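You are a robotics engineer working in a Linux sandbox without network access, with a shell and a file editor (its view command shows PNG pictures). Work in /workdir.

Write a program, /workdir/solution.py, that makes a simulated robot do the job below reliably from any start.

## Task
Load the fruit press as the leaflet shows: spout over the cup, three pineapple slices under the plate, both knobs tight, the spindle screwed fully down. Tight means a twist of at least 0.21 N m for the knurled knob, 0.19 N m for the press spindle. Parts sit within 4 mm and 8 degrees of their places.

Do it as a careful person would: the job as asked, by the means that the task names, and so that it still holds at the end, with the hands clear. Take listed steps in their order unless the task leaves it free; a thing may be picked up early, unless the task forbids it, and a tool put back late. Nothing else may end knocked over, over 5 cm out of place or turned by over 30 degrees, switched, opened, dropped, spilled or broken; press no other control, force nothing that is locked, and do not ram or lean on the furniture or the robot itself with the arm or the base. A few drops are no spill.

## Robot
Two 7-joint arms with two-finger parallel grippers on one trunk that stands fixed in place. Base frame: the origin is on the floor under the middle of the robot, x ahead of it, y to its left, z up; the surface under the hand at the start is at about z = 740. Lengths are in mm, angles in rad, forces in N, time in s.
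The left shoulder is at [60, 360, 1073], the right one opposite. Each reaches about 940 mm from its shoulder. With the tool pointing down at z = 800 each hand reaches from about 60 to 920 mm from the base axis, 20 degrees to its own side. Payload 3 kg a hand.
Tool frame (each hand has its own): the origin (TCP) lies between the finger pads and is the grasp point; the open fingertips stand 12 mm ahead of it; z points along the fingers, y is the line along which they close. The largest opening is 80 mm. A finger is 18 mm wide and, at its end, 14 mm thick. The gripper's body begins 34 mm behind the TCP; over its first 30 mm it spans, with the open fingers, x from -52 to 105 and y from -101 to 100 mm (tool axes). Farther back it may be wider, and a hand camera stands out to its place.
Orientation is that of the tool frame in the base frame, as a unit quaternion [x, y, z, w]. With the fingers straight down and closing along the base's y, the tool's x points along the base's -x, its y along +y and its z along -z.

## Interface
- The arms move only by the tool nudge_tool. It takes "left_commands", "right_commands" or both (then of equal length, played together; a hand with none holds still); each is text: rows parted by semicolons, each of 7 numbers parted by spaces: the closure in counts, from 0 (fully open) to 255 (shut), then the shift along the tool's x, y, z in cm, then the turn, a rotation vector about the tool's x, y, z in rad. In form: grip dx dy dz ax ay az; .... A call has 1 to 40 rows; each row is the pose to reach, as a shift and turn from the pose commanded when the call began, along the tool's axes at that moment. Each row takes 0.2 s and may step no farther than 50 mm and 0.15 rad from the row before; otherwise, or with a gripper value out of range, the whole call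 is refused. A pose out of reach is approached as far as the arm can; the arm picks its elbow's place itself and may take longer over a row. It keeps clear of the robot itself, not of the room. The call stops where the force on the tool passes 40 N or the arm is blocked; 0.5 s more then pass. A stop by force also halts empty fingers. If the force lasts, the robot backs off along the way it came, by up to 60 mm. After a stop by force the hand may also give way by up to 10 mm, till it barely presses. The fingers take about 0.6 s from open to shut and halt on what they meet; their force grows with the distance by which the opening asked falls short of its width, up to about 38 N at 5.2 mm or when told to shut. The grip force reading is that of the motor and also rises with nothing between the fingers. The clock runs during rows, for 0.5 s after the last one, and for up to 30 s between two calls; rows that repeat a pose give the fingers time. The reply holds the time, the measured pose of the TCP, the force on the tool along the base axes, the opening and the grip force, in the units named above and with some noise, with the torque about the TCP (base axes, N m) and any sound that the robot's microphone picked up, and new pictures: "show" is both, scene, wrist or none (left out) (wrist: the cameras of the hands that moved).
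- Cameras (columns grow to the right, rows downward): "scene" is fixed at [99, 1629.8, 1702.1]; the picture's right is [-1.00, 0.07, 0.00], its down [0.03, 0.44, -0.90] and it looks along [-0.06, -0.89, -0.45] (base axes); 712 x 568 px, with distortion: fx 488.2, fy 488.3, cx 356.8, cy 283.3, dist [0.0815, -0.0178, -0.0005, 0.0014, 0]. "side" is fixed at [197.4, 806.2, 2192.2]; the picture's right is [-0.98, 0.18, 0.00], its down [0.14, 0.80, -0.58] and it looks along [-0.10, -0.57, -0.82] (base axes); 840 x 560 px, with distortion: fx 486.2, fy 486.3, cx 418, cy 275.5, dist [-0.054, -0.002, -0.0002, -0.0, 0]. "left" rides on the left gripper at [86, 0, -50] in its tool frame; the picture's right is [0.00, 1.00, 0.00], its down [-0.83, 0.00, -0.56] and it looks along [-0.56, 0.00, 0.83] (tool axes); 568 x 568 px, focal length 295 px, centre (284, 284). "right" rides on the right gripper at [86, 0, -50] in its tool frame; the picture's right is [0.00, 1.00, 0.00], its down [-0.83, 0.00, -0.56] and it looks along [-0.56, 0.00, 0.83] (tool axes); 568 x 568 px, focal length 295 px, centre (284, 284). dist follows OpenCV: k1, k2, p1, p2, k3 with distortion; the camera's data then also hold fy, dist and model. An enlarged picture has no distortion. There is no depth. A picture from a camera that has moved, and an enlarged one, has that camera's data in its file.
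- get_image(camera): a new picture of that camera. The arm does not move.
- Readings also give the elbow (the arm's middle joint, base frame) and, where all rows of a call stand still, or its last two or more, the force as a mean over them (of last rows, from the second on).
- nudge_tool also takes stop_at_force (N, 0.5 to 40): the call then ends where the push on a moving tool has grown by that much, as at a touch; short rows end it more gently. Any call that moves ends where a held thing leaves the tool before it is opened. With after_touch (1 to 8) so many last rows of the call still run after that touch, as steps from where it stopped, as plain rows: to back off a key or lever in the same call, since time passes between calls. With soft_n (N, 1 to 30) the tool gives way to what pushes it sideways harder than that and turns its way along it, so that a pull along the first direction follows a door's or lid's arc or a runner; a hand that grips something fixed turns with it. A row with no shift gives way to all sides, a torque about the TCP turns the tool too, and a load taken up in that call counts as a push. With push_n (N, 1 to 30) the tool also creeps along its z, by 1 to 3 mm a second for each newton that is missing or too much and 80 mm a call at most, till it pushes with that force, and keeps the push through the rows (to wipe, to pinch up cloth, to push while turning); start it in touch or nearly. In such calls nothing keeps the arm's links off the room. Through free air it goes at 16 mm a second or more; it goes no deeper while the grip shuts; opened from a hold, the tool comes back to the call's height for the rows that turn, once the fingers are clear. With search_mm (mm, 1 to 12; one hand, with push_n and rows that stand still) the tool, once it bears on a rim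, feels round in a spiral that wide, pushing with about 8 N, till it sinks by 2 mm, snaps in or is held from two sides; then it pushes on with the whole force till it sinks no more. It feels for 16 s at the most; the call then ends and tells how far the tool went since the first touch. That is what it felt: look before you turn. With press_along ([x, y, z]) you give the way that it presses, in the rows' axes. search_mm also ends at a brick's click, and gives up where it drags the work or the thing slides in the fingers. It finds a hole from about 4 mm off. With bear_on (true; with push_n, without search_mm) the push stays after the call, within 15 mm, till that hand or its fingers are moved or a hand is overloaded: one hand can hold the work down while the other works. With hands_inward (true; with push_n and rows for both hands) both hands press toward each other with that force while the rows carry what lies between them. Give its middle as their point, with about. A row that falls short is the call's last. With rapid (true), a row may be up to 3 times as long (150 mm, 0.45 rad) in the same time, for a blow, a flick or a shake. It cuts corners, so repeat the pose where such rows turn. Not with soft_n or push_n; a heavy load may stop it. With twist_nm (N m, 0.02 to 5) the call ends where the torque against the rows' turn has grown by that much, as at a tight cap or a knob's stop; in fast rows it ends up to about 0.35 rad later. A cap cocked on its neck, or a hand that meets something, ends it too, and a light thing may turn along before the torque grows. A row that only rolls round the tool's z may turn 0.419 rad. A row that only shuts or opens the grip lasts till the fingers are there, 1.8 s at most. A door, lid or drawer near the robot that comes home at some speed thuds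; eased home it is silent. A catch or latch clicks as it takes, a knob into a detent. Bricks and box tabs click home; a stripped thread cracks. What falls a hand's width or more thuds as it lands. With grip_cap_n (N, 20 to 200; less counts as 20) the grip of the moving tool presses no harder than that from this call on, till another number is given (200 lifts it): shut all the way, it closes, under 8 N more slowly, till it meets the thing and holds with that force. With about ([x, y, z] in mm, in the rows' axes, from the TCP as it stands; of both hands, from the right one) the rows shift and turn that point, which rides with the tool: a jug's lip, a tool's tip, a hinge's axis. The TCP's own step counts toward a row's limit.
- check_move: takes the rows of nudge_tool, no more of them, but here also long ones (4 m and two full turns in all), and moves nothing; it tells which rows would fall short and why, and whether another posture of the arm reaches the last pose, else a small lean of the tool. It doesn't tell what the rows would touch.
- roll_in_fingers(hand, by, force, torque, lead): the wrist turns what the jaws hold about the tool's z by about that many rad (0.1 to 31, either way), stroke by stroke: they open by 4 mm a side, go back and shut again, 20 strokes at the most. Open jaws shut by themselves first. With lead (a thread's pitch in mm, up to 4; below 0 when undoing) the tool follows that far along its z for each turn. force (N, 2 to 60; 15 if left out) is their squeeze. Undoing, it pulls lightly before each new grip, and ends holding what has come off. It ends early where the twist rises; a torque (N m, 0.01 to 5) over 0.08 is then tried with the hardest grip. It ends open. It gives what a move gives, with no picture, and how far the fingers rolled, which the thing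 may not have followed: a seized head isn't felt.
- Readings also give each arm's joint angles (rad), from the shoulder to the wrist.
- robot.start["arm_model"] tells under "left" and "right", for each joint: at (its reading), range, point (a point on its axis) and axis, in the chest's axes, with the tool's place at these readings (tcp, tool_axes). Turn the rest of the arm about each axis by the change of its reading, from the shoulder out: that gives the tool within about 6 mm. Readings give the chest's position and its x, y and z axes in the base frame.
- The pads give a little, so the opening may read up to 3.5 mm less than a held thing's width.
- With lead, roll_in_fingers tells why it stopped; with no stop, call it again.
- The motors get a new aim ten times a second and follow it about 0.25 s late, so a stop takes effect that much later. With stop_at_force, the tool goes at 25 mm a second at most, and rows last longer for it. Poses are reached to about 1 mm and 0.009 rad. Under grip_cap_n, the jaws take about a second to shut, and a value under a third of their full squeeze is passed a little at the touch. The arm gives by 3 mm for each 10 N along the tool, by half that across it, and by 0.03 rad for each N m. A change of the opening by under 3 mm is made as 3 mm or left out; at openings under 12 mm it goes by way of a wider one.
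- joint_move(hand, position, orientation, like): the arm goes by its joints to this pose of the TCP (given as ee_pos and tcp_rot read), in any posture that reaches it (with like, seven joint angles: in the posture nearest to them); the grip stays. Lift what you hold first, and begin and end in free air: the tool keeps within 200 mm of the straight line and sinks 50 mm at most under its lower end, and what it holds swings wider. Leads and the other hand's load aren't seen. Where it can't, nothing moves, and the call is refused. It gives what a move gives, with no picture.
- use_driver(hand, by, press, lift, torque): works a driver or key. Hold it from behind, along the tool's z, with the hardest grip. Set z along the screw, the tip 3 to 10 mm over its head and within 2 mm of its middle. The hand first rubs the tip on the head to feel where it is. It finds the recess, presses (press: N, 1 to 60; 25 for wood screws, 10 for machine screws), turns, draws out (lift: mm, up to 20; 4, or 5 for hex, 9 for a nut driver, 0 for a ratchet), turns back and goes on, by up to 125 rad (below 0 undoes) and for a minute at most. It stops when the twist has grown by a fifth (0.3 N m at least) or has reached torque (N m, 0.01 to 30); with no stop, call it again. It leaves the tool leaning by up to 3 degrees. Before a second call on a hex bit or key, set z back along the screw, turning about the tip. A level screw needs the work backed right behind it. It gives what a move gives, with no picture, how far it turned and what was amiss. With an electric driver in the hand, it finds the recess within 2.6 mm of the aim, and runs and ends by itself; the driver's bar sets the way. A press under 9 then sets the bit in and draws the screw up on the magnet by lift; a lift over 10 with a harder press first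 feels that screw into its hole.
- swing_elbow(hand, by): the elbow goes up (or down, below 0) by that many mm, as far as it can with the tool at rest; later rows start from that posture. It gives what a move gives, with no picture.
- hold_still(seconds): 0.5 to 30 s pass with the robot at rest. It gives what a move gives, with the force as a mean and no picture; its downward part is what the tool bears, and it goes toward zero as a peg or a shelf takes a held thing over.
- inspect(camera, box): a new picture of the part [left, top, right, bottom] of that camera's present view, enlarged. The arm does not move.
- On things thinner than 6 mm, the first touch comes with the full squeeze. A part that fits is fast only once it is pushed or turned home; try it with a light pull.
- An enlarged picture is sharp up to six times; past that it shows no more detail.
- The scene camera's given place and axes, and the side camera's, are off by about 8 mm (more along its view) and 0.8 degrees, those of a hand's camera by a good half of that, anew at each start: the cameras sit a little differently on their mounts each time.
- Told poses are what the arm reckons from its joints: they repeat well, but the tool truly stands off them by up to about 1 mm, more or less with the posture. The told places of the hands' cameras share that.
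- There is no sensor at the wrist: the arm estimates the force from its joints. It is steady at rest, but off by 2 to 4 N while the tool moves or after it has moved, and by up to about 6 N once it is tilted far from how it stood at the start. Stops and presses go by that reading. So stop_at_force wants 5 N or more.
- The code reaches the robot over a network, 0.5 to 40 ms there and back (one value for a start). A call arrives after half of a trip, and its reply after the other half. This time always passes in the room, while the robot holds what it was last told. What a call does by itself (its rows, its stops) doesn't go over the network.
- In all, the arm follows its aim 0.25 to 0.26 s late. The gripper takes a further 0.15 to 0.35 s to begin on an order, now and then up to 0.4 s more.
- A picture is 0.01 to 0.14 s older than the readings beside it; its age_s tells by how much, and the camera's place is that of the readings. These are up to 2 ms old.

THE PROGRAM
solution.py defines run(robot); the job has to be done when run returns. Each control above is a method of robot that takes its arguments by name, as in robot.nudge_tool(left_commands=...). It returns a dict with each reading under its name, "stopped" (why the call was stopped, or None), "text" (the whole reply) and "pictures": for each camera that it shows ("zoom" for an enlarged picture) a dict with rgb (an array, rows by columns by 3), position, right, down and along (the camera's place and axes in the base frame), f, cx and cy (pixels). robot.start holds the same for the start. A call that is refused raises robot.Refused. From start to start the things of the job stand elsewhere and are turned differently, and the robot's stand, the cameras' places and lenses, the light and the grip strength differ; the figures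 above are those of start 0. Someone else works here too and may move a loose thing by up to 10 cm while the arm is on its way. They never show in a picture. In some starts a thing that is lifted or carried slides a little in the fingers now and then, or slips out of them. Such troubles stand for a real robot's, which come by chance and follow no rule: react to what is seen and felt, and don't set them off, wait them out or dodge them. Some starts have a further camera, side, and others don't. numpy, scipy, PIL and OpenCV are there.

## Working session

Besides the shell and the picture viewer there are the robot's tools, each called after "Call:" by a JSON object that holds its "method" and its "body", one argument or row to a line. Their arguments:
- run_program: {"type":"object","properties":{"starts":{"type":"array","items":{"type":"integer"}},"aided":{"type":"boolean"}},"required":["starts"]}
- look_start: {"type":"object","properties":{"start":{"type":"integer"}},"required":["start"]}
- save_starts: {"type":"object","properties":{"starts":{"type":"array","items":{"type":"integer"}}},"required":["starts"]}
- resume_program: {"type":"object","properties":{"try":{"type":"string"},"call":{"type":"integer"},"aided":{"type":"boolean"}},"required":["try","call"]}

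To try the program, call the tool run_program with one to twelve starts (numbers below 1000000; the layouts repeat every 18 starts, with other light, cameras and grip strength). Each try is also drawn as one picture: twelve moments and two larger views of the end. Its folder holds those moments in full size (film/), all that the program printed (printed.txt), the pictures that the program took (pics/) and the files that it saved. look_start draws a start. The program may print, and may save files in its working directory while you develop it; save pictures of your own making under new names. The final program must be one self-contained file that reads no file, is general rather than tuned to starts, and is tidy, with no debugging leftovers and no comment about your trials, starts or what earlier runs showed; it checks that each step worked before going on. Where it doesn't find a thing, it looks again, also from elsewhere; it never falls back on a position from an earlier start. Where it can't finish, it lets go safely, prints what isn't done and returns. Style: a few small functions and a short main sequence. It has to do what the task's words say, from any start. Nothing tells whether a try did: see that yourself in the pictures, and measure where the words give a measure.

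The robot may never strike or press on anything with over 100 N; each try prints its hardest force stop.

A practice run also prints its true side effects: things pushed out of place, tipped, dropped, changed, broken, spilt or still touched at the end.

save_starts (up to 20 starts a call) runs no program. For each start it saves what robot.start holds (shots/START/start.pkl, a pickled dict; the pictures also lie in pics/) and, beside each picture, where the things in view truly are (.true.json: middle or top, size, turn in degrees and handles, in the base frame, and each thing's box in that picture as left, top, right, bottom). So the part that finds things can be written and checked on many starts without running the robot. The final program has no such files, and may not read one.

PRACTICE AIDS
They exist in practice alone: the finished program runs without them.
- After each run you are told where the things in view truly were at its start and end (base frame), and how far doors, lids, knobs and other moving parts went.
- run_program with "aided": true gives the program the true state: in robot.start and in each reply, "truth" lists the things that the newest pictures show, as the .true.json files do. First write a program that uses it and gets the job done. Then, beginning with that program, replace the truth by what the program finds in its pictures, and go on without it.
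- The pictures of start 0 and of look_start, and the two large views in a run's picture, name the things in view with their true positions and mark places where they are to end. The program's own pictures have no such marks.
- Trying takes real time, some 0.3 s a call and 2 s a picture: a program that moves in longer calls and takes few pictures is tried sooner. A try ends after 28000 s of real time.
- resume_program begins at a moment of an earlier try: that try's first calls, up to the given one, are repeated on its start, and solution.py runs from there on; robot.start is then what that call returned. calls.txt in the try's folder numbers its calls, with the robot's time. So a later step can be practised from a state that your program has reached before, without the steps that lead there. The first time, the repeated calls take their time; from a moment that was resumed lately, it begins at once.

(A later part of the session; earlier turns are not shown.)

```bash
cd /workdir; sed -n 1,736p src/e_job.py
```

```text
# ---------------------------------------------------------------- the bench

# Lookout poses of the left hand (x, y, z, heading, lean); the right hand's are their mirror images.
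LOOKOUTS = [(500, 400, 1060, 0, 20), (620, 420, 1020, -75, 5), (640, 300, 1020, 70, 25), (600, 200, 1040, 20, 38),
            (470, 120, 1000, -10, -12), (660, 60, 1010, -100, 22), (560, 40, 1000, 25, 10)]
MIDDLE, EXTENT = np.array([610., -50, 0]), (280, 650)       # the part of the table that they overlook
CLOSE, FAR, ALL_OVER = 80, 190, None                        # from how far off to look at a thing
SEARCHES = [(CLOSE, 150), (FAR, 220), (ALL_OVER, (370, 700))]       # ever wider, each with its reach
STOCK = [(FRAME, 1), (TRAY, 1), (BOARD, 1), (BAR, 1), (SLICE, 3), (PAN, 1), (SLEEVE, 1), (CUP, 1),
         (SPINDLE, 1), (KNOB, 2), (PLATE, 1)]


class Bench:
    """What stands on the table, and how the hands look at it and keep clear of it."""

    def __init__(self, robot):
        self.robot, self.arms = robot, [Arm(robot, 'left'), Arm(robot, 'right')]
        self.things, self.table, self.spots = [], 740, None
        self.room = 8                           # the gap between an open finger and what it is to take
        self.doubted = []                       # things that may no longer be where they were seen
        self.seats = {}                         # the parts that are done, with their seats
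        self.blocked = []                       # grasps that the hand could not get to

    def all(self, kind):
        return [t for t in self.things if t.kind is kind]

    def besides(self, thing):
        return [t for t in self.things if t is not thing]

    def place(self, seat):
        """The pose of a seat that is given in the frame's axes."""
        return level(self.all(FRAME)[0].pose @ seat)

    def distance(self, thing, seat):
        return norm((thing.pose - self.place(seat))[:3, 3])

    def under(self, thing, reach=0):
        """The place on the table to search round: the one under the thing, or for a search all over, the middle."""
        return (MIDDLE if np.ndim(reach) else thing.key * [1, 1, 0]) + self.table * Z

    def opening(self, thing):
        return min(thing.grip.width + 2 * self.room, 80)

    def on_frame(self, thing):
        frame, = self.all(FRAME)
        return bool(thing.kind.grips) and np.isfinite(frame.entry(thing.key[None], -Z)[0])

    def loose(self):
        """The parts that still lie about."""
        loads = [arm.load for arm in self.arms]
        return [t for t in self.things if t.kind.grips and t not in loads and not self.on_frame(t)]

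    def rise(self, arm, T, width=80, spare=0):
        """How far the hand at T has to be raised to clear all things. With room to spare, it and its load
        also clear any loose part wherever that may have been moved to."""
        things = self.besides(arm.load)
        points = np.vstack([np.zeros(3)] + [t.points for t in things])
        floor = max([self.table] + [t.points[:, 2].max() for t in (self.loose() if spare else [])])
        wrist = shift(arm.wrist(T)) @ turn(Z, bearing(arm.wrist(T) - arm.shoulder))
        movers = [(BODY, T, self.room / 2), (WRIST, wrist, self.room)]
        if width is not None:
            movers.append((hand(round(width)), T, self.room / 5))
        if spare and arm.load:
            movers.append((arm.load.kind, T @ inv(arm.hold), .6 * arm.load.kind.size * arm.load.grip.rough))
        need = 0
        for kind, pose, margin in movers:
            own = carry(pose, kind.points)
            gap = min(entry(things, own + 1000 * Z, -Z, margin + spare).min(),
                      Thing(kind, pose).entry(points - 1000 * Z, Z, margin + spare).min())
            need = max(need, 1000 - gap, floor + margin + spare - own[:, 2].min())
        return need

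    def cleared(self, arm, T, width=80, spare=0):
        return shift(0, 0, self.rise(arm, T, width, spare)) @ T

    def park(self, arm):
        if norm((arm.aim - arm.park)[:3, 3]) > 30:
            self.cross(arm, arm.park)
        if arm.cramped():
            arm.unwind()

    def make_way(self, arm=None):
        for other in self.arms:
            if other is not arm:
                self.park(other)

    def reaches(self, arm, *poses):
        self.make_way(arm)
        if arm.cramped() and not arm.load:
            self.park(arm)
        return arm.reaches(*poses)

    def cross(self, arm, T):
        """Go up, across at a height that is free, and down to T."""
        height = max(arm.aim[2, 3], T[2, 3])
        height += max(self.rise(arm, at_height(P, height), arm.width, 14) for P in [arm.aim, *arm.path([T], 35, 15)])
        corners = [at_height(P, height) for P in (arm.aim, T) if P[2, 3] < height - 1]
        arm.go(*[P for P in corners for _ in range(2)], T)

    def travel(self, arm, T):
        self.make_way(arm)
        self.cross(arm, T)

    def above(self, arm, T):
        """Come to stand straight over T, no lower than the hand is now."""
        self.travel(arm, at_height(T, arm.aim[2, 3]))
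        if norm((arm.pose - T)[:2, 3]) > 1:
            arm.go(at_height(T, arm.aim[2, 3]))
        if norm((arm.pose - T)[:2, 3]) > 2.5:
            arm.go(shift(0, 0, 30) @ T, step=5, stop_at_force=8)

    @contextlib.contextmanager
    def heading_for(self, grasp):
        """A grasp on the way to which something goes wrong is shunned from then on."""
        self.blocked.append(grasp)
        yield
        self.blocked.pop()

    def survey(self):
        views = []
        for arm in self.arms:
            arm.open_to(80)
            for x, y, z, heading, lean in LOOKOUTS:
                T = shift(x, y * arm.sign, z) @ turn(Z, heading * arm.sign) @ turn(Y, lean) @ DOWN
                if self.reaches(arm, T):
                    self.travel(arm, T)
                    views.append(arm.look())
        return views

    def take_stock(self):
        views = self.survey()
        self.things = leaflet(calibrate(views), self.table)
        self.spots = bare_spots(views, MIDDLE - 50 * X + self.table * Z)
        for kind, count in STOCK:
            rests = kind.rests[:{KNOB: 4, SPINDLE: 3, PLATE: 2}.get(kind, 1)]
            found = search(kind, views, self.things, MIDDLE + self.table * Z, EXTENT, rests, count)
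            found += [Thing(kind, shift(MIDDLE + self.table * Z)) for _ in range(count - len(found))]
            for thing in found:
                thing.settle()
                if kind is FRAME and thing.score > kind.least:
                    self.table = thing.pose[2, 3]
                if kind in (TRAY, BOARD):
                    thing.pose = at_height(thing.pose, self.table)
                    fit(thing, views, self.things, LYING, around=8)
                log(' stock', said(thing))  # dev
            self.things += [t for t in found if kind not in (TRAY, BOARD) or t.score > kind.least]
        frame, = self.all(FRAME)
        self.locate_frame()
        for thing in self.besides(frame):
            thing.pose = shift(0, 0, frame.pose[2, 3] - self.table) @ thing.pose
        self.table = frame.pose[2, 3]

    def views_of(self, thing, distance):
        """Pictures of the thing from two sides, by the hand that sees it best."""
        if distance is ALL_OVER:
            return self.survey()
        points, options = thing.points[::3], []
        for heading, lean in itertools.product(range(0, 360, 30), (-10, 10, 35)):
            T = shift(thing.key) @ turn(Z, heading) @ turn(Y, lean) @ DOWN @ shift(0, 0, -distance - thing.kind.size)
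            ways = unit(carry(T, CAMERA) - points)
            facing = np.isinf(thing.entry(points, ways, -.4))
            hidden = np.isfinite(entry(self.besides(thing), points, ways, -.4))[facing]
            options += [(arm.strain(T) / 2 + 12 * hidden.mean(), arm, T, unit(ways.mean(0))) for arm in self.arms]
        views = []
        while options and len(views) < 2:
            options.sort(key=lambda option: option[0])
            cost, arm, T, way = options.pop(0)
            if np.isfinite(cost) and self.reaches(arm, T := self.cleared(arm, T, spare=16)):
                if arm.grip:
                    arm.open_to(80)
                self.travel(arm, T)
                views.append(arm.look())
                options = [(c + norm(rotvec(inv(T) @ P)) / 90, a, P, w) for c, a, P, w in options
                           if a is arm and w @ way < .92]
        return views

    def track_frame(self, views, reach):
        """Follow the frame, and with it the things that stand on it."""
        frame, = self.all(FRAME)
        riders = [t for t in self.things if self.on_frame(t) and all(t is not arm.load for arm in self.arms)]
        others, old = [t for t in self.besides(frame) if t not in riders], level(frame.pose, FRAME.key)

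        def carried(pose):
            return [Thing(t.kind, level(pose, FRAME.key) @ inv(old) @ t.pose) for t in riders]

        found = [Thing(FRAME, old)]
        if fit(found[0], views, others + riders, around=5) < FRAME.least + .1:
            prisms = [p.placed(inv(old) @ t.pose) for t in riders if tilt(t.pose) < 10 for p in t.kind.prisms]
            whole = Kind('loaded frame', FRAME.prisms + prisms, FRAME.key, period=360)
            for guess in search(whole, views, others, self.under(frame, reach), reach, whole.rests):
                found.append(Thing(FRAME, shift(guess.key - frame.key) @ old))
                home_in(found[-1], views, others + carried(found[-1].pose), 6, range(-180, 180, 5))
                fit(found[-1], views, others + carried(found[-1].pose))
        best = max(found, key=lambda t: t.score)
        log('  track', said(best), 'moved', best.key - frame.key, 'scores', [round(float(t.score), 2) for t in found])  # dev
        frame.score = best.score
        if best.score >= FRAME.least:
            for rider, moved in zip(riders, carried(best.pose)):
                rider.pose = moved.pose
            frame.pose = best.pose
        return best.score >= FRAME.least

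    def locate_frame(self):
        frame, = self.all(FRAME)
        for distance, reach in SEARCHES:
            before = frame.key
            if self.track_frame(self.views_of(frame, distance), reach):
                in_place = distance is CLOSE and norm(frame.key - before) < 20
                if in_place or self.track_frame(self.views_of(frame, CLOSE), 120):
                    return frame.settle()
        raise Failed("can't find the press")

    def examine(self, thing, seat):
        """The best match close to where the thing is thought to be, and the pictures that show it."""
        kind, others, views = thing.kind, self.besides(thing), self.views_of(thing, CLOSE)
        found = [Thing(kind, thing.pose)]
        fit(found[0], views, others, around=5)
        if seat is not None and self.distance(thing, seat) < 25 and self.track_frame(views, 120):
            found.append(Thing(kind, self.place(seat)))
            found[1].score = fit(found[1], views, others, LYING, (1.5, 1, 1), around=5) + .1
        elif kind is KNOB:
            found += search(kind, views, others, self.under(thing), 10, kind.rests)
        elif (fallen := abs(tilt(found[0].pose) - kind.rests[0]) > 5) or kind is BAR:
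            found = [refine(found[0], views, others, self.table, fallen)]
        best = max(found, key=lambda t: t.score)
        log('  track', said(best), 'moved', best.key - thing.key, 'scores', [round(float(t.score), 2) for t in found])  # dev
        return best, views

    def hunt(self, thing, views, reach):
        """Matches within reach of the thing's last place: first lying as it does on a table, then propped anyhow."""
        kind, others, middle, foot = thing.kind, self.besides(thing), self.under(thing, reach), self.under(thing)
        yield from search(kind, views, others, middle, reach, kind.rests, 2)
        yield from search(kind, views, others, foot, 150, ANYHOW, 2)

    def locate(self, thing, seat=None):
        """Find the thing from close by. Where it isn't plainly there, search ever wider and keep the best match."""
        last, least = Thing(thing.kind, thing.pose), thing.kind.least
        best, views = self.examine(thing, seat)
        tried, sure = [best], least + .12
        for distance, reach in SEARCHES:
            if best.score >= sure:
                break
            thing.pose = last.pose
            for guess in self.hunt(thing, views if distance is CLOSE else self.views_of(thing, distance), reach):
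                log('  guess', said(guess))  # dev
                stale = any(alike(guess, t) and guess.score < t.score + .1 for t in tried)
                if guess.score > max(least, best.score - .1) and not stale:
                    thing.pose = guess.pose
                    match, shown = self.examine(thing, seat)
                    tried, thing.pose = tried + [guess, match], last.pose
                    if match.score > best.score:
                        best, views = match, shown
                    if best.score >= least + .2:
                        break
            sure = least if alike(best, last) else least + .2
        if best.score < least:
            raise Failed("can't find the " + thing.kind.name)
        thing.pose, thing.score = best.pose, best.score
        thing.settle()
        self.notice(views, thing)

    def notice(self, views, known):
        """Doubt every loose part near the known one whose place looks empty, unless it often did so."""
        for thing in [t for t in self.loose() if 0 < norm(t.key - known.key) < 260 and t.alarms < 2]:
            others = self.besides(thing)
            in_view = np.mean([view.shows(thing.points[::3], others) for view in views]) > .3
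            if in_view and fit(Thing(thing.kind, thing.pose), views, others, FLAT, around=4) < .6 * thing.kind.least:
                log('  doubt', said(thing))  # dev
                self.doubted.append(thing)
                thing.alarms += 1

    def look_again(self, known):
        """Find the doubted things anew; one that stays hidden is searched for once more when its turn comes."""
        done = [known]
        while fresh := [t for t in self.doubted if t not in done]:
            done.append(fresh[0])
            with contextlib.suppress(Failed):
                self.locate(fresh[0], self.seats.get(fresh[0]))
        self.doubted = []

    def sight(self, arm, T):
        """Two pictures from either side of T: seen thus, the camera's errors are alike at every grasp and seat."""
        sides = [T @ shift(0, 32 * side, 0) for side in BOTH]
        height = max(self.cleared(arm, P, arm.width, 16)[2, 3] for P in (T, *sides))
        views = []
        for P in sorted(sides, key=lambda P: norm((P - arm.aim)[:3, 3])):
            self.travel(arm, at_height(P, height))
            views.append(arm.look())
        return views


# ---------------------------------------------------------------- planning

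def holds(grip, leans):
    """The tool's poses in a thing's frame."""
< truncated lines 298-401 >
... 4


def plan_seat(bench, thing, goal):
    """A plan to seat the thing, in a hold that suits its fit and lets the camera see it go in."""
    if thing.kind is SPINDLE and not lies_flat(bench, thing):
        return None                             # propped up, its tilt is too unsure to aim its tip
    goals = [goal @ turn(Z, a) for a in range(0, 1 if thing.kind.period else 360, 15)]
    leans = {KNOB: range(-20, 21, 10), SPINDLE: range(-50, 1, 10)}.get(thing.kind, range(-40, 41, 10))
    return plan(bench, thing, goals, thing.kind.grips[:1], leans)


# ---------------------------------------------------------------- handling

def take(bench, arm, thing, hold):
    """Bring the open fingers down round the thing and shut them."""
    width, before = bench.opening(thing), thing.key
    with bench.heading_for(thing.pose @ hold):
        views = bench.sight(arm, shift(0, 0, 55) @ thing.pose @ hold)
    seen = Thing(thing.kind, thing.pose)
    fit(seen, views, bench.besides(thing), FLAT, around=5)
    log('  sight', said(seen), 'moved', seen.key - before)  # dev
    if seen.score < thing.kind.least - .1 or norm(seen.key - before) > 7:
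        raise Retry('it is not where it was')
    bench.notice(views, thing)
    if bench.doubted:
        raise Retry('something near it has been moved')
    thing.pose = seen.pose if thing.kind.period else shift(seen.key - before) @ thing.pose
    grasp = bench.cleared(arm, thing.pose @ hold, width)
    arm.open_to(width)
    with bench.heading_for(grasp):
        bench.above(arm, grasp)
        if arm.lower(grasp, 4) > 2.5 or norm((arm.pose - grasp)[:3, 3]) > 4:
            raise Retry('something is in the way')
    arm.open_to(0, grip_cap_n=20 if thing.kind is SLICE else 200)
    log('  grip', arm.width)  # dev
    if not thing.grip.holds(arm.width, 4):
        raise Retry('the fingers missed it')


def pick(bench, arm, thing, hold):
    take(bench, arm, thing, hold)
    centred = (inv(arm.pose) @ thing.pose @ hold)[:3, 3] * [1, 0, 1]
    arm.origin, arm.load, arm.hold = thing.pose, thing, hold @ shift(-centred)
    arm.seeming = inv(arm.pose) @ in_fingers(arm, arm.look(), arm.pose @ inv(arm.hold), (0,)).pose
    arm.lift(40)


def in_fingers(arm, view, pose, drops):
    """The load as the picture has it, free to have slid down and swung between the fingers."""
    found = [Thing(arm.load.kind, shift(0, 0, -drop) @ pose) for drop in drops]
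    for t in found:
        fit(t, [view], [], (4, .5, 4, 1, 8, .5), (4, 3, 2, 1.4, 1, 1), axes=arm.pose[:3, :3])
    return max(found, key=lambda t: t.score)


def check_hold(arm, view):
    """Follow the load where it has moved in the fingers; tells whether it has plainly done so."""
    if arm.lost():
        raise Retry('it slipped out')
    same = Thing(arm.load.kind, arm.pose @ arm.seeming)
    best = in_fingers(arm, view, same.pose, (0, 4, 8, 12, 16))
    fit(same, [view], [], (.2,) * 6, (1, 1))
    log('  hold same %.2f best %.2f' % (same.score, best.score), 'moved', delta(arm, best, same), 'bias', delta(arm, same, arm.load)[[0, 2, 4]], 'w', arm.width, said(arm.load))  # dev
    if best.score > same.score + .06:
        arm.load.pose = best.pose @ inv(arm.seeming) @ inv(arm.hold)
        arm.seeming, arm.hold = inv(arm.pose) @ best.pose, inv(arm.load.pose) @ arm.pose
    return same.score < max(best.score / 2, .15)


def let_go(arm):
    thing, arm.load = arm.load, None
    arm.open_to(thing.grip.release)
    arm.lift(45)


def set_down(bench, arm, goal):
    bench.travel(arm, bench.cleared(arm, shift(0, 0, 30) @ goal @ arm.hold, arm.width, 16))
    check_hold(arm, arm.look())
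    arm.lower(bench.cleared(arm, goal @ arm.hold, arm.load.grip.release), 2.5)
    let_go(arm)


def seat_in(bench, views, thing, seat):
    """The seat's pose in these pictures: by the part that takes the thing where that shows, else by the frame."""
    frame, = bench.all(FRAME)
    for guide in bench.all({SLICE: SLEEVE, PLATE: SLEEVE, SPINDLE: BAR}.get(thing.kind)):
        seen = Thing(guide.kind, level(guide.pose))
        if fit(seen, views, bench.besides(guide), FLAT, around=3) > guide.kind.least:
            log('  guide', said(seen), (seen.pose - bench.place(seat))[:2, 3])  # dev
            return shift((seen.pose - bench.place(seat))[:2, 3], 0) @ bench.place(seat)
    in_view = views[-1].shows(frame.points, [thing]).mean() > .15
    if in_view and not bench.track_frame(views, 120) and frame.alarms < 2:
        frame.alarms += 1
        raise Retry('the press is not where it was')
    return bench.place(seat)


def put(bench, arm, seat):
    """Lower the load into its seat, given in the frame's axes."""
    thing = arm.load
    mishap(bench, arm, seat)  # dev
    for _ in range(3):
        views = bench.sight(arm, shift(0, 0, 35) @ bench.place(seat) @ arm.hold)
        check_hold(arm, views[-1])
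        goal = seat_in(bench, views, thing, seat)
        T = bench.cleared(arm, goal @ arm.hold, thing.grip.release)
        bench.above(arm, T)
        arm.lower(shift(0, 0, 30) @ T, 5)
        short = arm.lower(shift(0, 0, -1) @ T, 2) - 1
        if short > 3 and not arm.lost() and thing.kind is not SLICE:
            arm.feel_round()
            if check_hold(arm, arm.look()):
                raise Retry('it gave way in the fingers')
            short = arm.pose[2, 3] - T[2, 3]
        log('  put short %.1f' % short, 'off', (arm.pose - T)[:2, 3])  # dev
        if arm.lost():
            raise Retry('it slipped out')
        if short <= 3:
            return let_go(arm)
        arm.lift(45)
    raise Retry("it doesn't go in")


def recover(bench):
    """Bring the hands into a clear state: empty, open and raised."""
    for arm in bench.arms:
        if arm.load:
            arm.read(bench.robot.hold_still(seconds=1.5), arm.aim)
            if arm.lost():
                arm.load = None
                bench.doubted += [t for t in bench.seats if t.kind in (CUP, PAN)]       # it may have fallen on them
        if arm.load:
            way = plan_aside(bench, arm.load)
            set_down(bench, arm, way[2] if way else arm.origin)
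        elif arm.grip:
            arm.open_to(max(80 - arm.grip / 255 * 80, arm.width + 7))
            arm.lift(45)


def from_above(bench, point, width, headings=range(0, 360, 15)):
    """The arm and pose for working straight down at that point, if there are any."""
    poses = np.array([shift(point) @ turn(Z, heading) @ DOWN for heading in headings])
    for cost, a, i in sorted((c, a, i) for a, arm in enumerate(bench.arms) for i, c in enumerate(arm.strain(poses))):
        arm = bench.arms[a]
        if np.isfinite(cost) and bench.rise(arm, poses[i], width) < 1 and bench.reaches(arm, poses[i]):
            return arm, poses[i]


def centre_slice(bench, thing, seat):
    """Drag a slice that lies to one side of the sleeve to the middle, with the shut fingertips."""
    for _ in range(3):
        by = (bench.place(seat) - thing.pose)[:3, 3] * [1, 1, 0]
        way = norm(by) > 2.5 and from_above(bench, thing.key + by / 2 + 12 * Z, None)
        if not way:
            return
        arm, T = way
        bench.travel(arm, bench.cleared(arm, shift(-by / 2) @ T, arm.width, 16))
        arm.open_to(0, grip_cap_n=20)
        arm.lower(shift(6 * Z - by / 2) @ T, 5)
        arm.move(shift(-3 * Z - by / 2) @ T, step=1.5, stop_at_force=5)
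        arm.move(shift(by) @ arm.pose, step=1)
        arm.lift(70)
        thing.pose = shift(by) @ thing.pose
        bench.locate(thing, seat)


def topple(bench, thing, foot, radius):
    """Lay a thing that stands on its edge flat on that place, with the shut fingertips that high on its top face."""
    kind, facing, path = thing.kind, unit(thing.pose[:3, 2] * [1, 1, 0]), []
    spot = kind.points[:, 2].max() * Z + radius * unit(thing.pose[2, :3] * [1, 1, 0])
    start, off = shift(-thing.pose[:3, 3]) @ thing.pose, (carry(thing.pose, kind.middle) - foot)[:2]
    for share in np.linspace(0, 1, 8):
        T = turn(swing(start[:3, 2], Z), share) @ start @ shift(-kind.middle)
        T = shift(foot + [*(1 - share) * off, -carry(T, kind.points)[:, 2].min()]) @ T
        path.append(carry(T, spot) + 9 * facing + 12 * Z)
    way = from_above(bench, path[-1], None, bearing(facing) + np.array([0, 180, -20, 20, 160, 200]))
    if not way:
        raise Failed('no hand reaches down on the ' + kind.name)
    arm, end = way
    path = [shift(point - path[-1]) @ end for point in [path[0] + 4 * facing, *path]]
    bench.travel(arm, bench.cleared(arm, path[0], arm.width, 16))
    arm.open_to(0, grip_cap_n=20)
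    arm.lower(path[0], 5)
    arm.move(*path[1:], step=1.5, stop_at_force=7)
    arm.lift(70)
    thing.pose = T


def lay_flat(bench, thing, seat):
    """Topple a slice that is on edge in the sleeve, or the crossbar on its side on the bare table; tells if it did."""
    points, goal = thing.points, bench.place(seat)[:3, 3]
    foot, alone = points[points[:, 2].argmin()] - goal, np.isinf(entry(bench.besides(thing), points, -Z, 35)).all()
    if thing.kind is SLICE and norm(foot[:2]) < 34 and abs(foot[2]) < 7:
        topple(bench, thing, goal, 21)
    elif thing.kind is BAR and abs(thing.pose[2, 1]) > .9 and alone:
        topple(bench, thing, at_height(thing.pose, bench.table)[:3, 3] - 14 * thing.pose[:3, 2] * [1, 1, 0], 10)
    else:
        return False
    return True


def seated(bench, thing, seat):
    off = inv(bench.place(seat)) @ thing.pose
    miss = carry(off, thing.kind.key) - thing.kind.key
    turned = norm(rotvec(off)) if thing.kind.period else tilt(off)
    log('  seat', thing.kind.name, miss, '%.1f' % turned)  # dev
    across, height, degrees = {SLICE: (8, 5, 12), KNOB: (8, 3.5, 12), SPINDLE: (9, 3.5, 7)}.get(thing.kind, (5, 3, 5))
    return norm(miss[:2]) < across and abs(miss[2]) < height and turned < degrees


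def attempts(bench, name, step):
    """Repeat a step till it tells that it is done. After a mishap, clear up and look at all that lies near."""
    tidy = True
    for _ in range(14):
        try:
            if not tidy:
                recover(bench)
            tidy = True
            if bench.all(FRAME)[0].score < FRAME.least:
                bench.locate_frame()
            if step():
                return
        except Retry as why:
            print('%s: %s; trying again' % (name, why))
            log('RETRY', name, why)  # dev
            hand_at = max(bench.arms, key=lambda arm: norm((arm.pose - arm.park)[:3, 3])).pose[:2, 3]
            bench.doubted += [t for t in bench.loose() if norm(t.key[:2] - hand_at) < 230]
            tidy = False
    raise Failed('the %s is not in place' % name)


def install(bench, thing, seat):
    """Get the thing into its seat, by way of the table where it has to be turned over or change hands."""
    kind, (frame,) = thing.kind, bench.all(FRAME)
    release = at_height(seat, 122) if kind is SLICE else seat
    log('INSTALL', kind.name)  # dev

    def step():
        bench.locate(thing, seat)
        if seated(bench, thing, seat):
            if kind is SLICE:
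                centre_slice(bench, thing, seat)
            bench.seats[thing] = seat
            return True
        bench.look_again(thing)
        if lay_flat(bench, thing, seat):
            return False
        astray = [t for t, at in bench.seats.items() if t.kind in (CUP, PAN) and bench.distance(t, at) > 12]
        if astray and astray != list(bench.seats)[-1:]:
            raise Failed('the %s has been knocked out of its place' % astray[0].kind.name)
        if astray and np.isinf(frame.entry(thing.points, -Z, 5)).all():
            return install(bench, astray[0], bench.seats.pop(astray[0]))
        direct = not astray and plan_seat(bench, thing, bench.place(release))
        way = direct or plan_aside(bench, thing)
        if not way:
            raise Failed('there is no way to take the ' + kind.name)
        arm, hold, goal = way
        local = inv(frame.pose) @ goal
        pick(bench, arm, thing, hold)
        if direct:
            put(bench, arm, local)
            thing.pose = bench.place(seat)
        else:
            set_down(bench, arm, goal)

    attempts(bench, kind.name, step)


def screw(bench, thing, lead):
    """Turn a part that stands on its thread; tells whether it got tight."""
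    kind = thing.kind
    bench.look_again(thing)
    thing.pose, thing.grip, bench.room = level(thing.pose, kind.key), kind.grips[0], 6
    way = from_above(bench, (thing.pose @ thing.grip.pose)[:3, 3] + 6 * Z, bench.opening(thing))
    if not way:
        raise Failed('no hand reaches down on the ' + kind.name)
    arm, T = way
    take(bench, arm, thing, inv(thing.pose) @ T)
    before = arm.pose[2, 3]
    tight = any(arm.twist(by, lead, torque) for by, torque in ((20, .27), (20, .27), (12, .27), (4, .24)))
    tight = tight and arm.width < thing.grip.width + 22         # else the fingers caught on something beside it
    tight = tight and (arm.twist(1, lead, .36) or arm.twist(2, lead, .24))
    thing.pose = shift(0, 0, arm.pose[2, 3] - before) @ thing.pose
    arm.lift(45)
    return tight


def fasten(bench, thing, seat, travel, lead):
    """Stand a part on its thread, that far over its seat, and screw it down tight."""

    def step():
        bench.locate(thing, seat)
        if bench.distance(thing, seat) > travel + 10:
            install(bench, thing, shift(0, 0, travel) @ seat)
        log('TIGHTEN', thing.kind.name)  # dev
        tight = screw(bench, thing, lead)
        bench.locate(thing, seat)
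        return tight and seated(bench, thing, seat)

    attempts(bench, thing.kind.name, step)


def load_press(bench, todo):
    bench.take_stock()
    frame, = bench.all(FRAME)
    by_distance = lambda kind: sorted(bench.all(kind), key=lambda t: norm(t.key - frame.key))
    for kind, seat in (CUP, shift(0, -92, 12)), (PAN, shift(0, 0, 56)), (SLEEVE, shift(0, 0, 60)):
        install(bench, *bench.all(kind), seat)
        todo.pop(0)
    for layer, thing in enumerate(by_distance(SLICE)):
        install(bench, thing, shift(0, 0, 64 + 17 * layer))
    todo.pop(0)
    for kind, seat in (PLATE, shift(0, 0, 115)), (BAR, shift(0, 0, 152)):
        install(bench, *bench.all(kind), seat)
        todo.pop(0)
    for side, thing in zip(BOTH, by_distance(KNOB)):
        fasten(bench, thing, shift(68 * side, 0, 166), 7, 1.25)
    todo.pop(0)
    fasten(bench, *bench.all(SPINDLE), shift(0, 0, 139.5), 12, 2)
    todo.pop(0)


def run(robot):
    bench, todo = Bench(robot), ['cup', 'pan', 'sleeve', 'slices', 'plate', 'crossbar', 'knobs', 'spindle']
    dev_start(robot, bench)  # dev
    try:
        load_press(bench, todo)
    except Exception as why:
        print('Stopped: %s. Not done: %s.' % (why, ', '.join(todo)))
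        __import__('traceback').print_exc()  # dev
        log('FAILED', why)  # dev
    for clear_up in (recover, Bench.make_way):
        with contextlib.suppress(Retry, robot.Refused):
            clear_up(bench)
    log('END')  # dev
```

```bash
cd /workdir; cat > dev/mont138.py <<'EOF'
import sys,json,glob,numpy as np,cv2
d='runs/043_start138/pics/'
fs=sorted(glob.glob(d+'*_right.png')+glob.glob(d+'*_left.png'))
fs=[f for f in fs if int(f.split('/')[-1][:3])>=int(sys.argv[1]) and int(f.split('/')[-1][:3])<=int(sys.argv[2])]
ims=[]
for f in fs:
    im=cv2.resize(cv2.imread(f),(300,300),interpolation=cv2.INTER_AREA)
    cv2.putText(im,f.split('/')[-1][:-4],(4,16),0,0.55,(0,255,255),2)
    ims.append(im)
while len(ims)%6: ims.append(np.zeros_like(ims[0]))
cv2.imwrite('/tmp/m.png',np.vstack([np.hstack(ims[i:i+6]) for i in range(0,len(ims),6)]))
EOF
python3 dev/mont138.py 633 795
```

```text
(no output)
```

View /tmp/m.png

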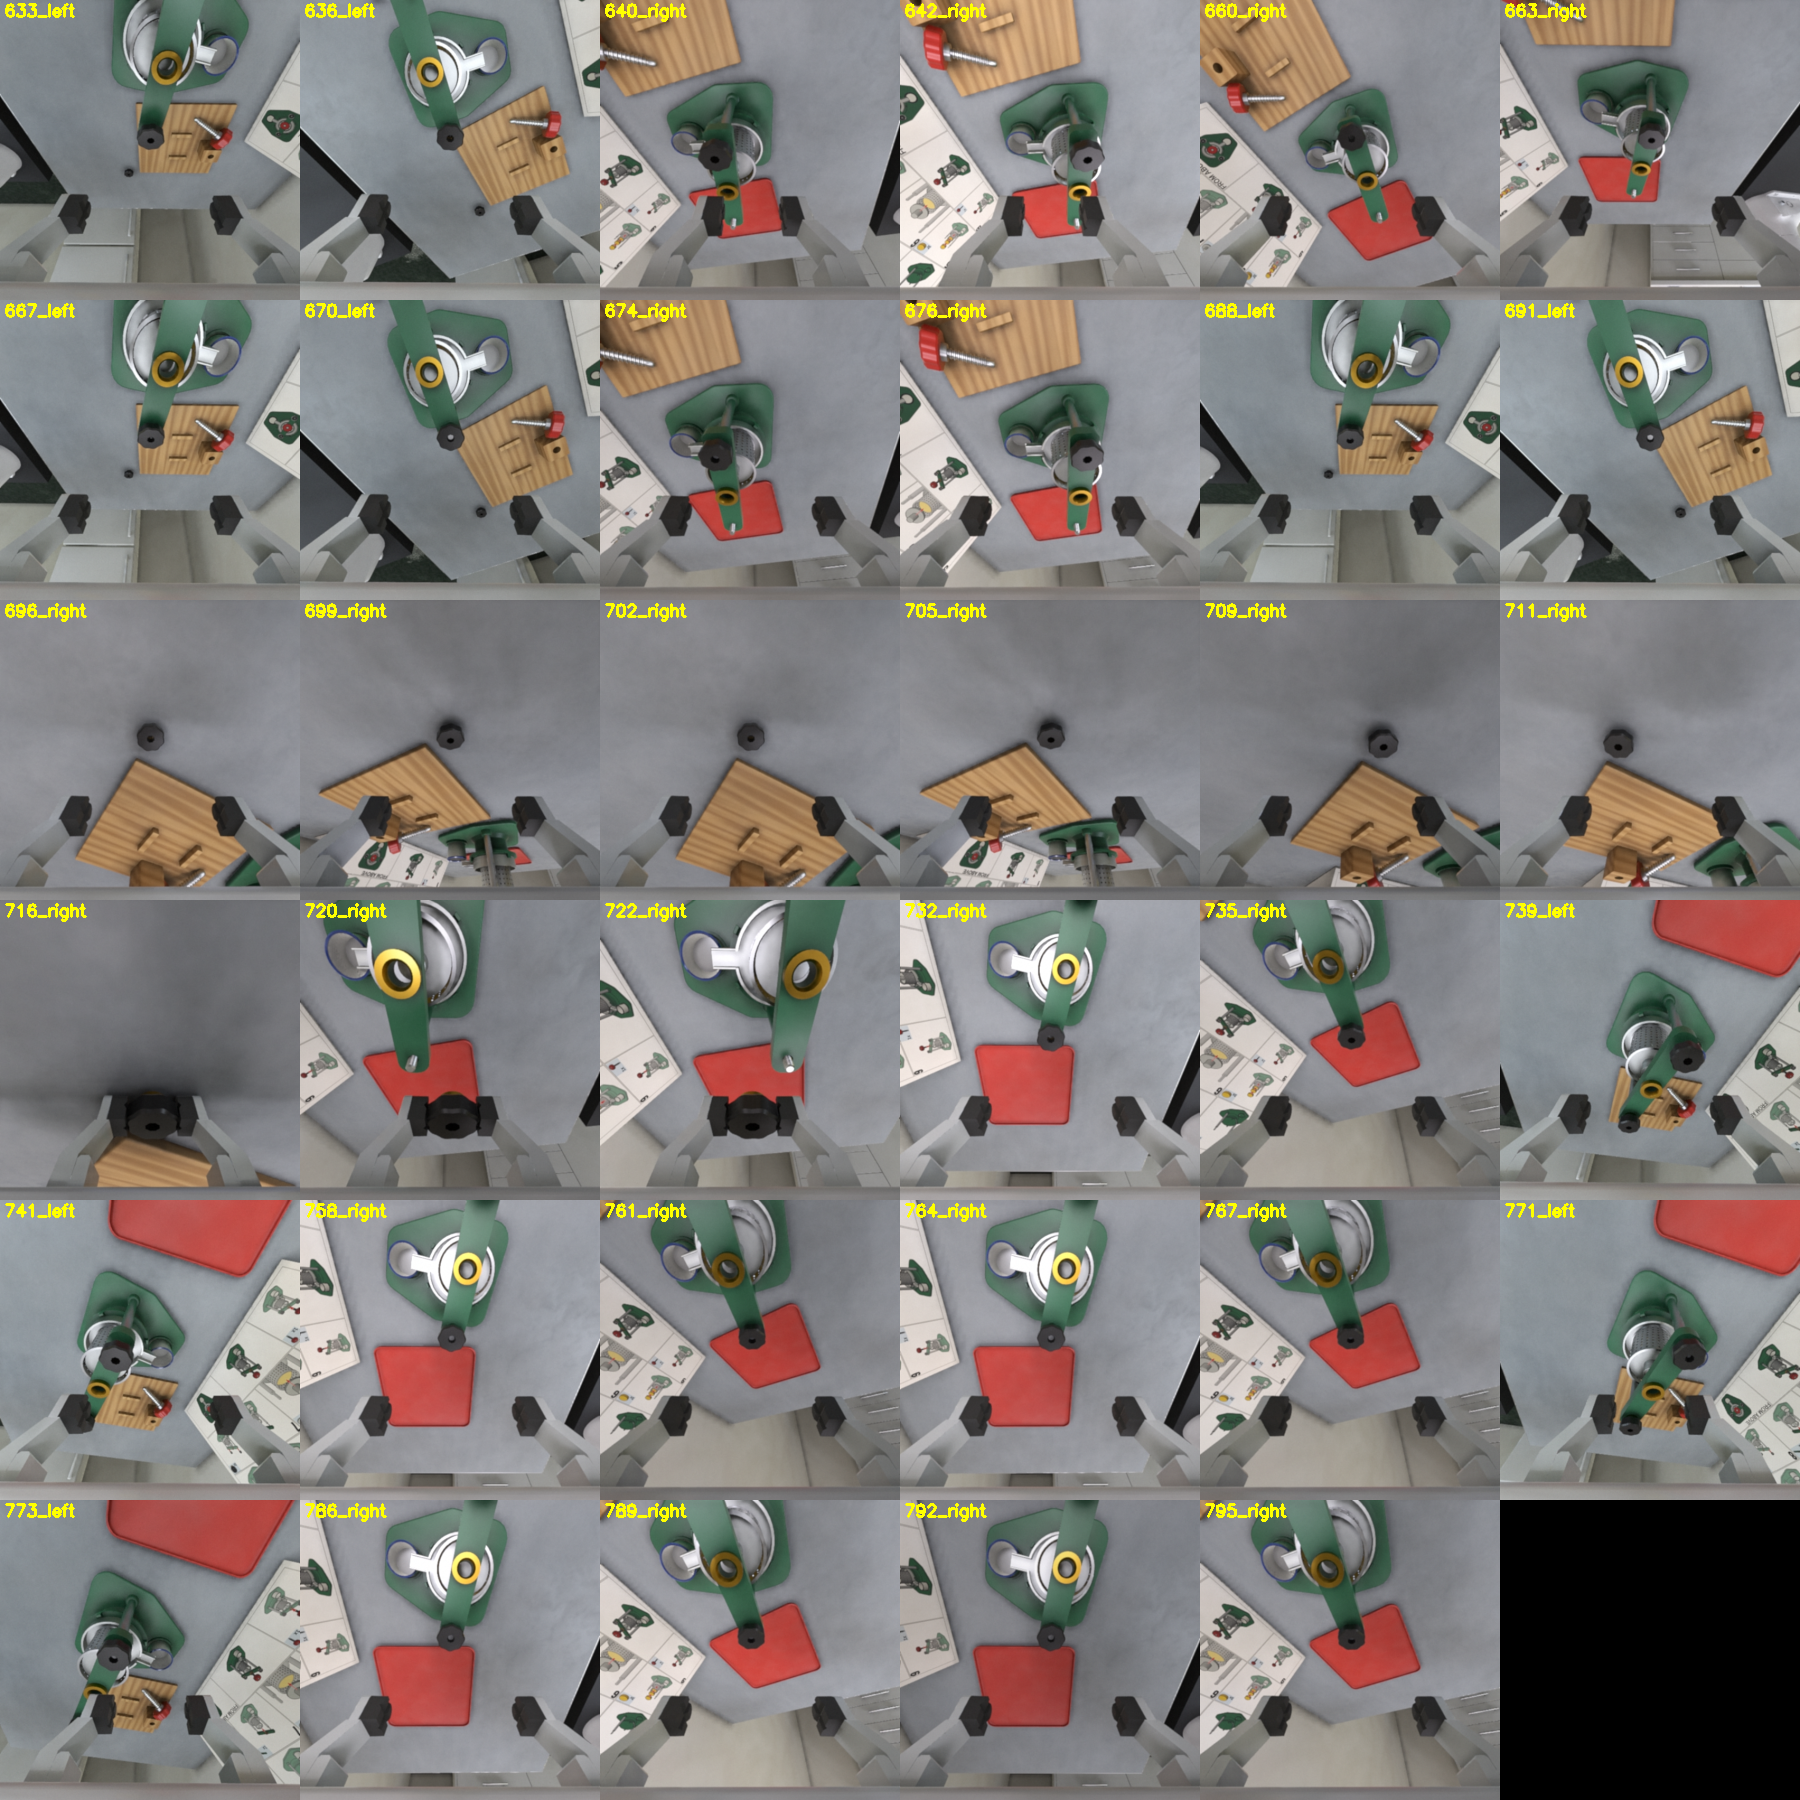

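```bash
cd /workdir; python3 dev/mont138.py 480 636; sed -n 470,600p runs/043_start138/calls.txt | awk '{printf "%s:%s:%s ", $1,$2,substr($4,1,5)}'
```

```text
470:690.4:get_i 471:691.4:nudge 472:692.9:nudge 473:697.3:nudge 474:697.3:get_i 475:698.6:nudge 476:698.6:get_i 477:700.2:nudge 478:701.3:nudge 479:704.6:nudge 480:706.1:nudge 481:710.2:nudge 482:710.2:get_i 483:712.5:hold_ 484:713.9:check 485:717.1:nudge 486:717.1:get_i 487:724.4:nudge 488:725.8:nudge 489:727.5:nudge 490:727.6:check 491:728.9:nudge 492:731.3:nudge 493:731.4:get_i 494:736.3:nudge 495:736.3:check 496:742.0:nudge 497:742.0:get_i 498:744.9:check 499:748.9:nudge 500:749.0:get_i 501:749.0:check 502:751.9:nudge 503:752.0:get_i 504:766.8:check 505:770.1:nudge 506:770.2:get_i 507:770.2:check 508:773.1:nudge 509:773.1:get_i 510:773.7:check 511:773.8:check 512:778.1:nudge 513:778.1:get_i 514:779.3:nudge 515:779.3:get_i 516:780.8:nudge 517:781.8:nudge 518:786.7:nudge 519:788.0:nudge 520:788.0:get_i 521:789.0:nudge 522:790.5:nudge 523:793.6:nudge 524:793.6:get_i 525:794.9:nudge 526:794.9:get_i 527:801.7:hold_ 528:801.8:check 529:804.9:nudge 530:804.9:get_i 531:812.4:nudge 532:813.8:nudge 533:815.5:nudge 534:815.8:check 535:817.6:nudge 536:821.2:nudge 537:821.2:get_i 538:821.3:check 539:824.1:nudge 540:824.1:get_i 541:830.9:check 542:831.9:nudge 543:831.9:get_i 544:832.0:check 545:834.9:nudge 546:834.9:get_i 547:835.2:check 548:838.1:nudge 549:838.1:get_i 550:843.0:nudge 551:843.0:check 552:848.8:nudge 553:848.8:get_i 554:851.4:check 555:856.0:nudge 556:856.0:get_i 557:856.1:check 558:859.0:nudge 559:859.0:get_i 560:859.3:check 561:859.3:check 562:863.9:nudge 563:863.9:get_i 564:865.1:nudge 565:865.1:get_i 566:866.3:nudge 567:867.3:nudge 568:875.0:nudge 569:876.6:nudge 570:876.6:get_i 571:877.6:nudge 572:879.1:nudge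 573:882.1:nudge 574:882.1:get_i 575:883.4:nudge 576:883.4:get_i 577:885.0:nudge 578:886.1:nudge 579:890.1:nudge 580:891.5:nudge 581:893.2:nudge 582:897.3:nudge 583:897.4:check 584:901.7:nudge 585:901.7:get_i 586:901.8:check 587:904.2:nudge 588:904.2:get_i 589:910.1:nudge 590:910.1:check 591:914.0:nudge 592:914.0:get_i 593:915.5:nudge 594:915.5:get_i 595:916.9:nudge 596:918.0:nudge 597:921.5:nudge 598:922.6:nudge 599:985.6:roll_ 600:1047.0:roll_ 
```

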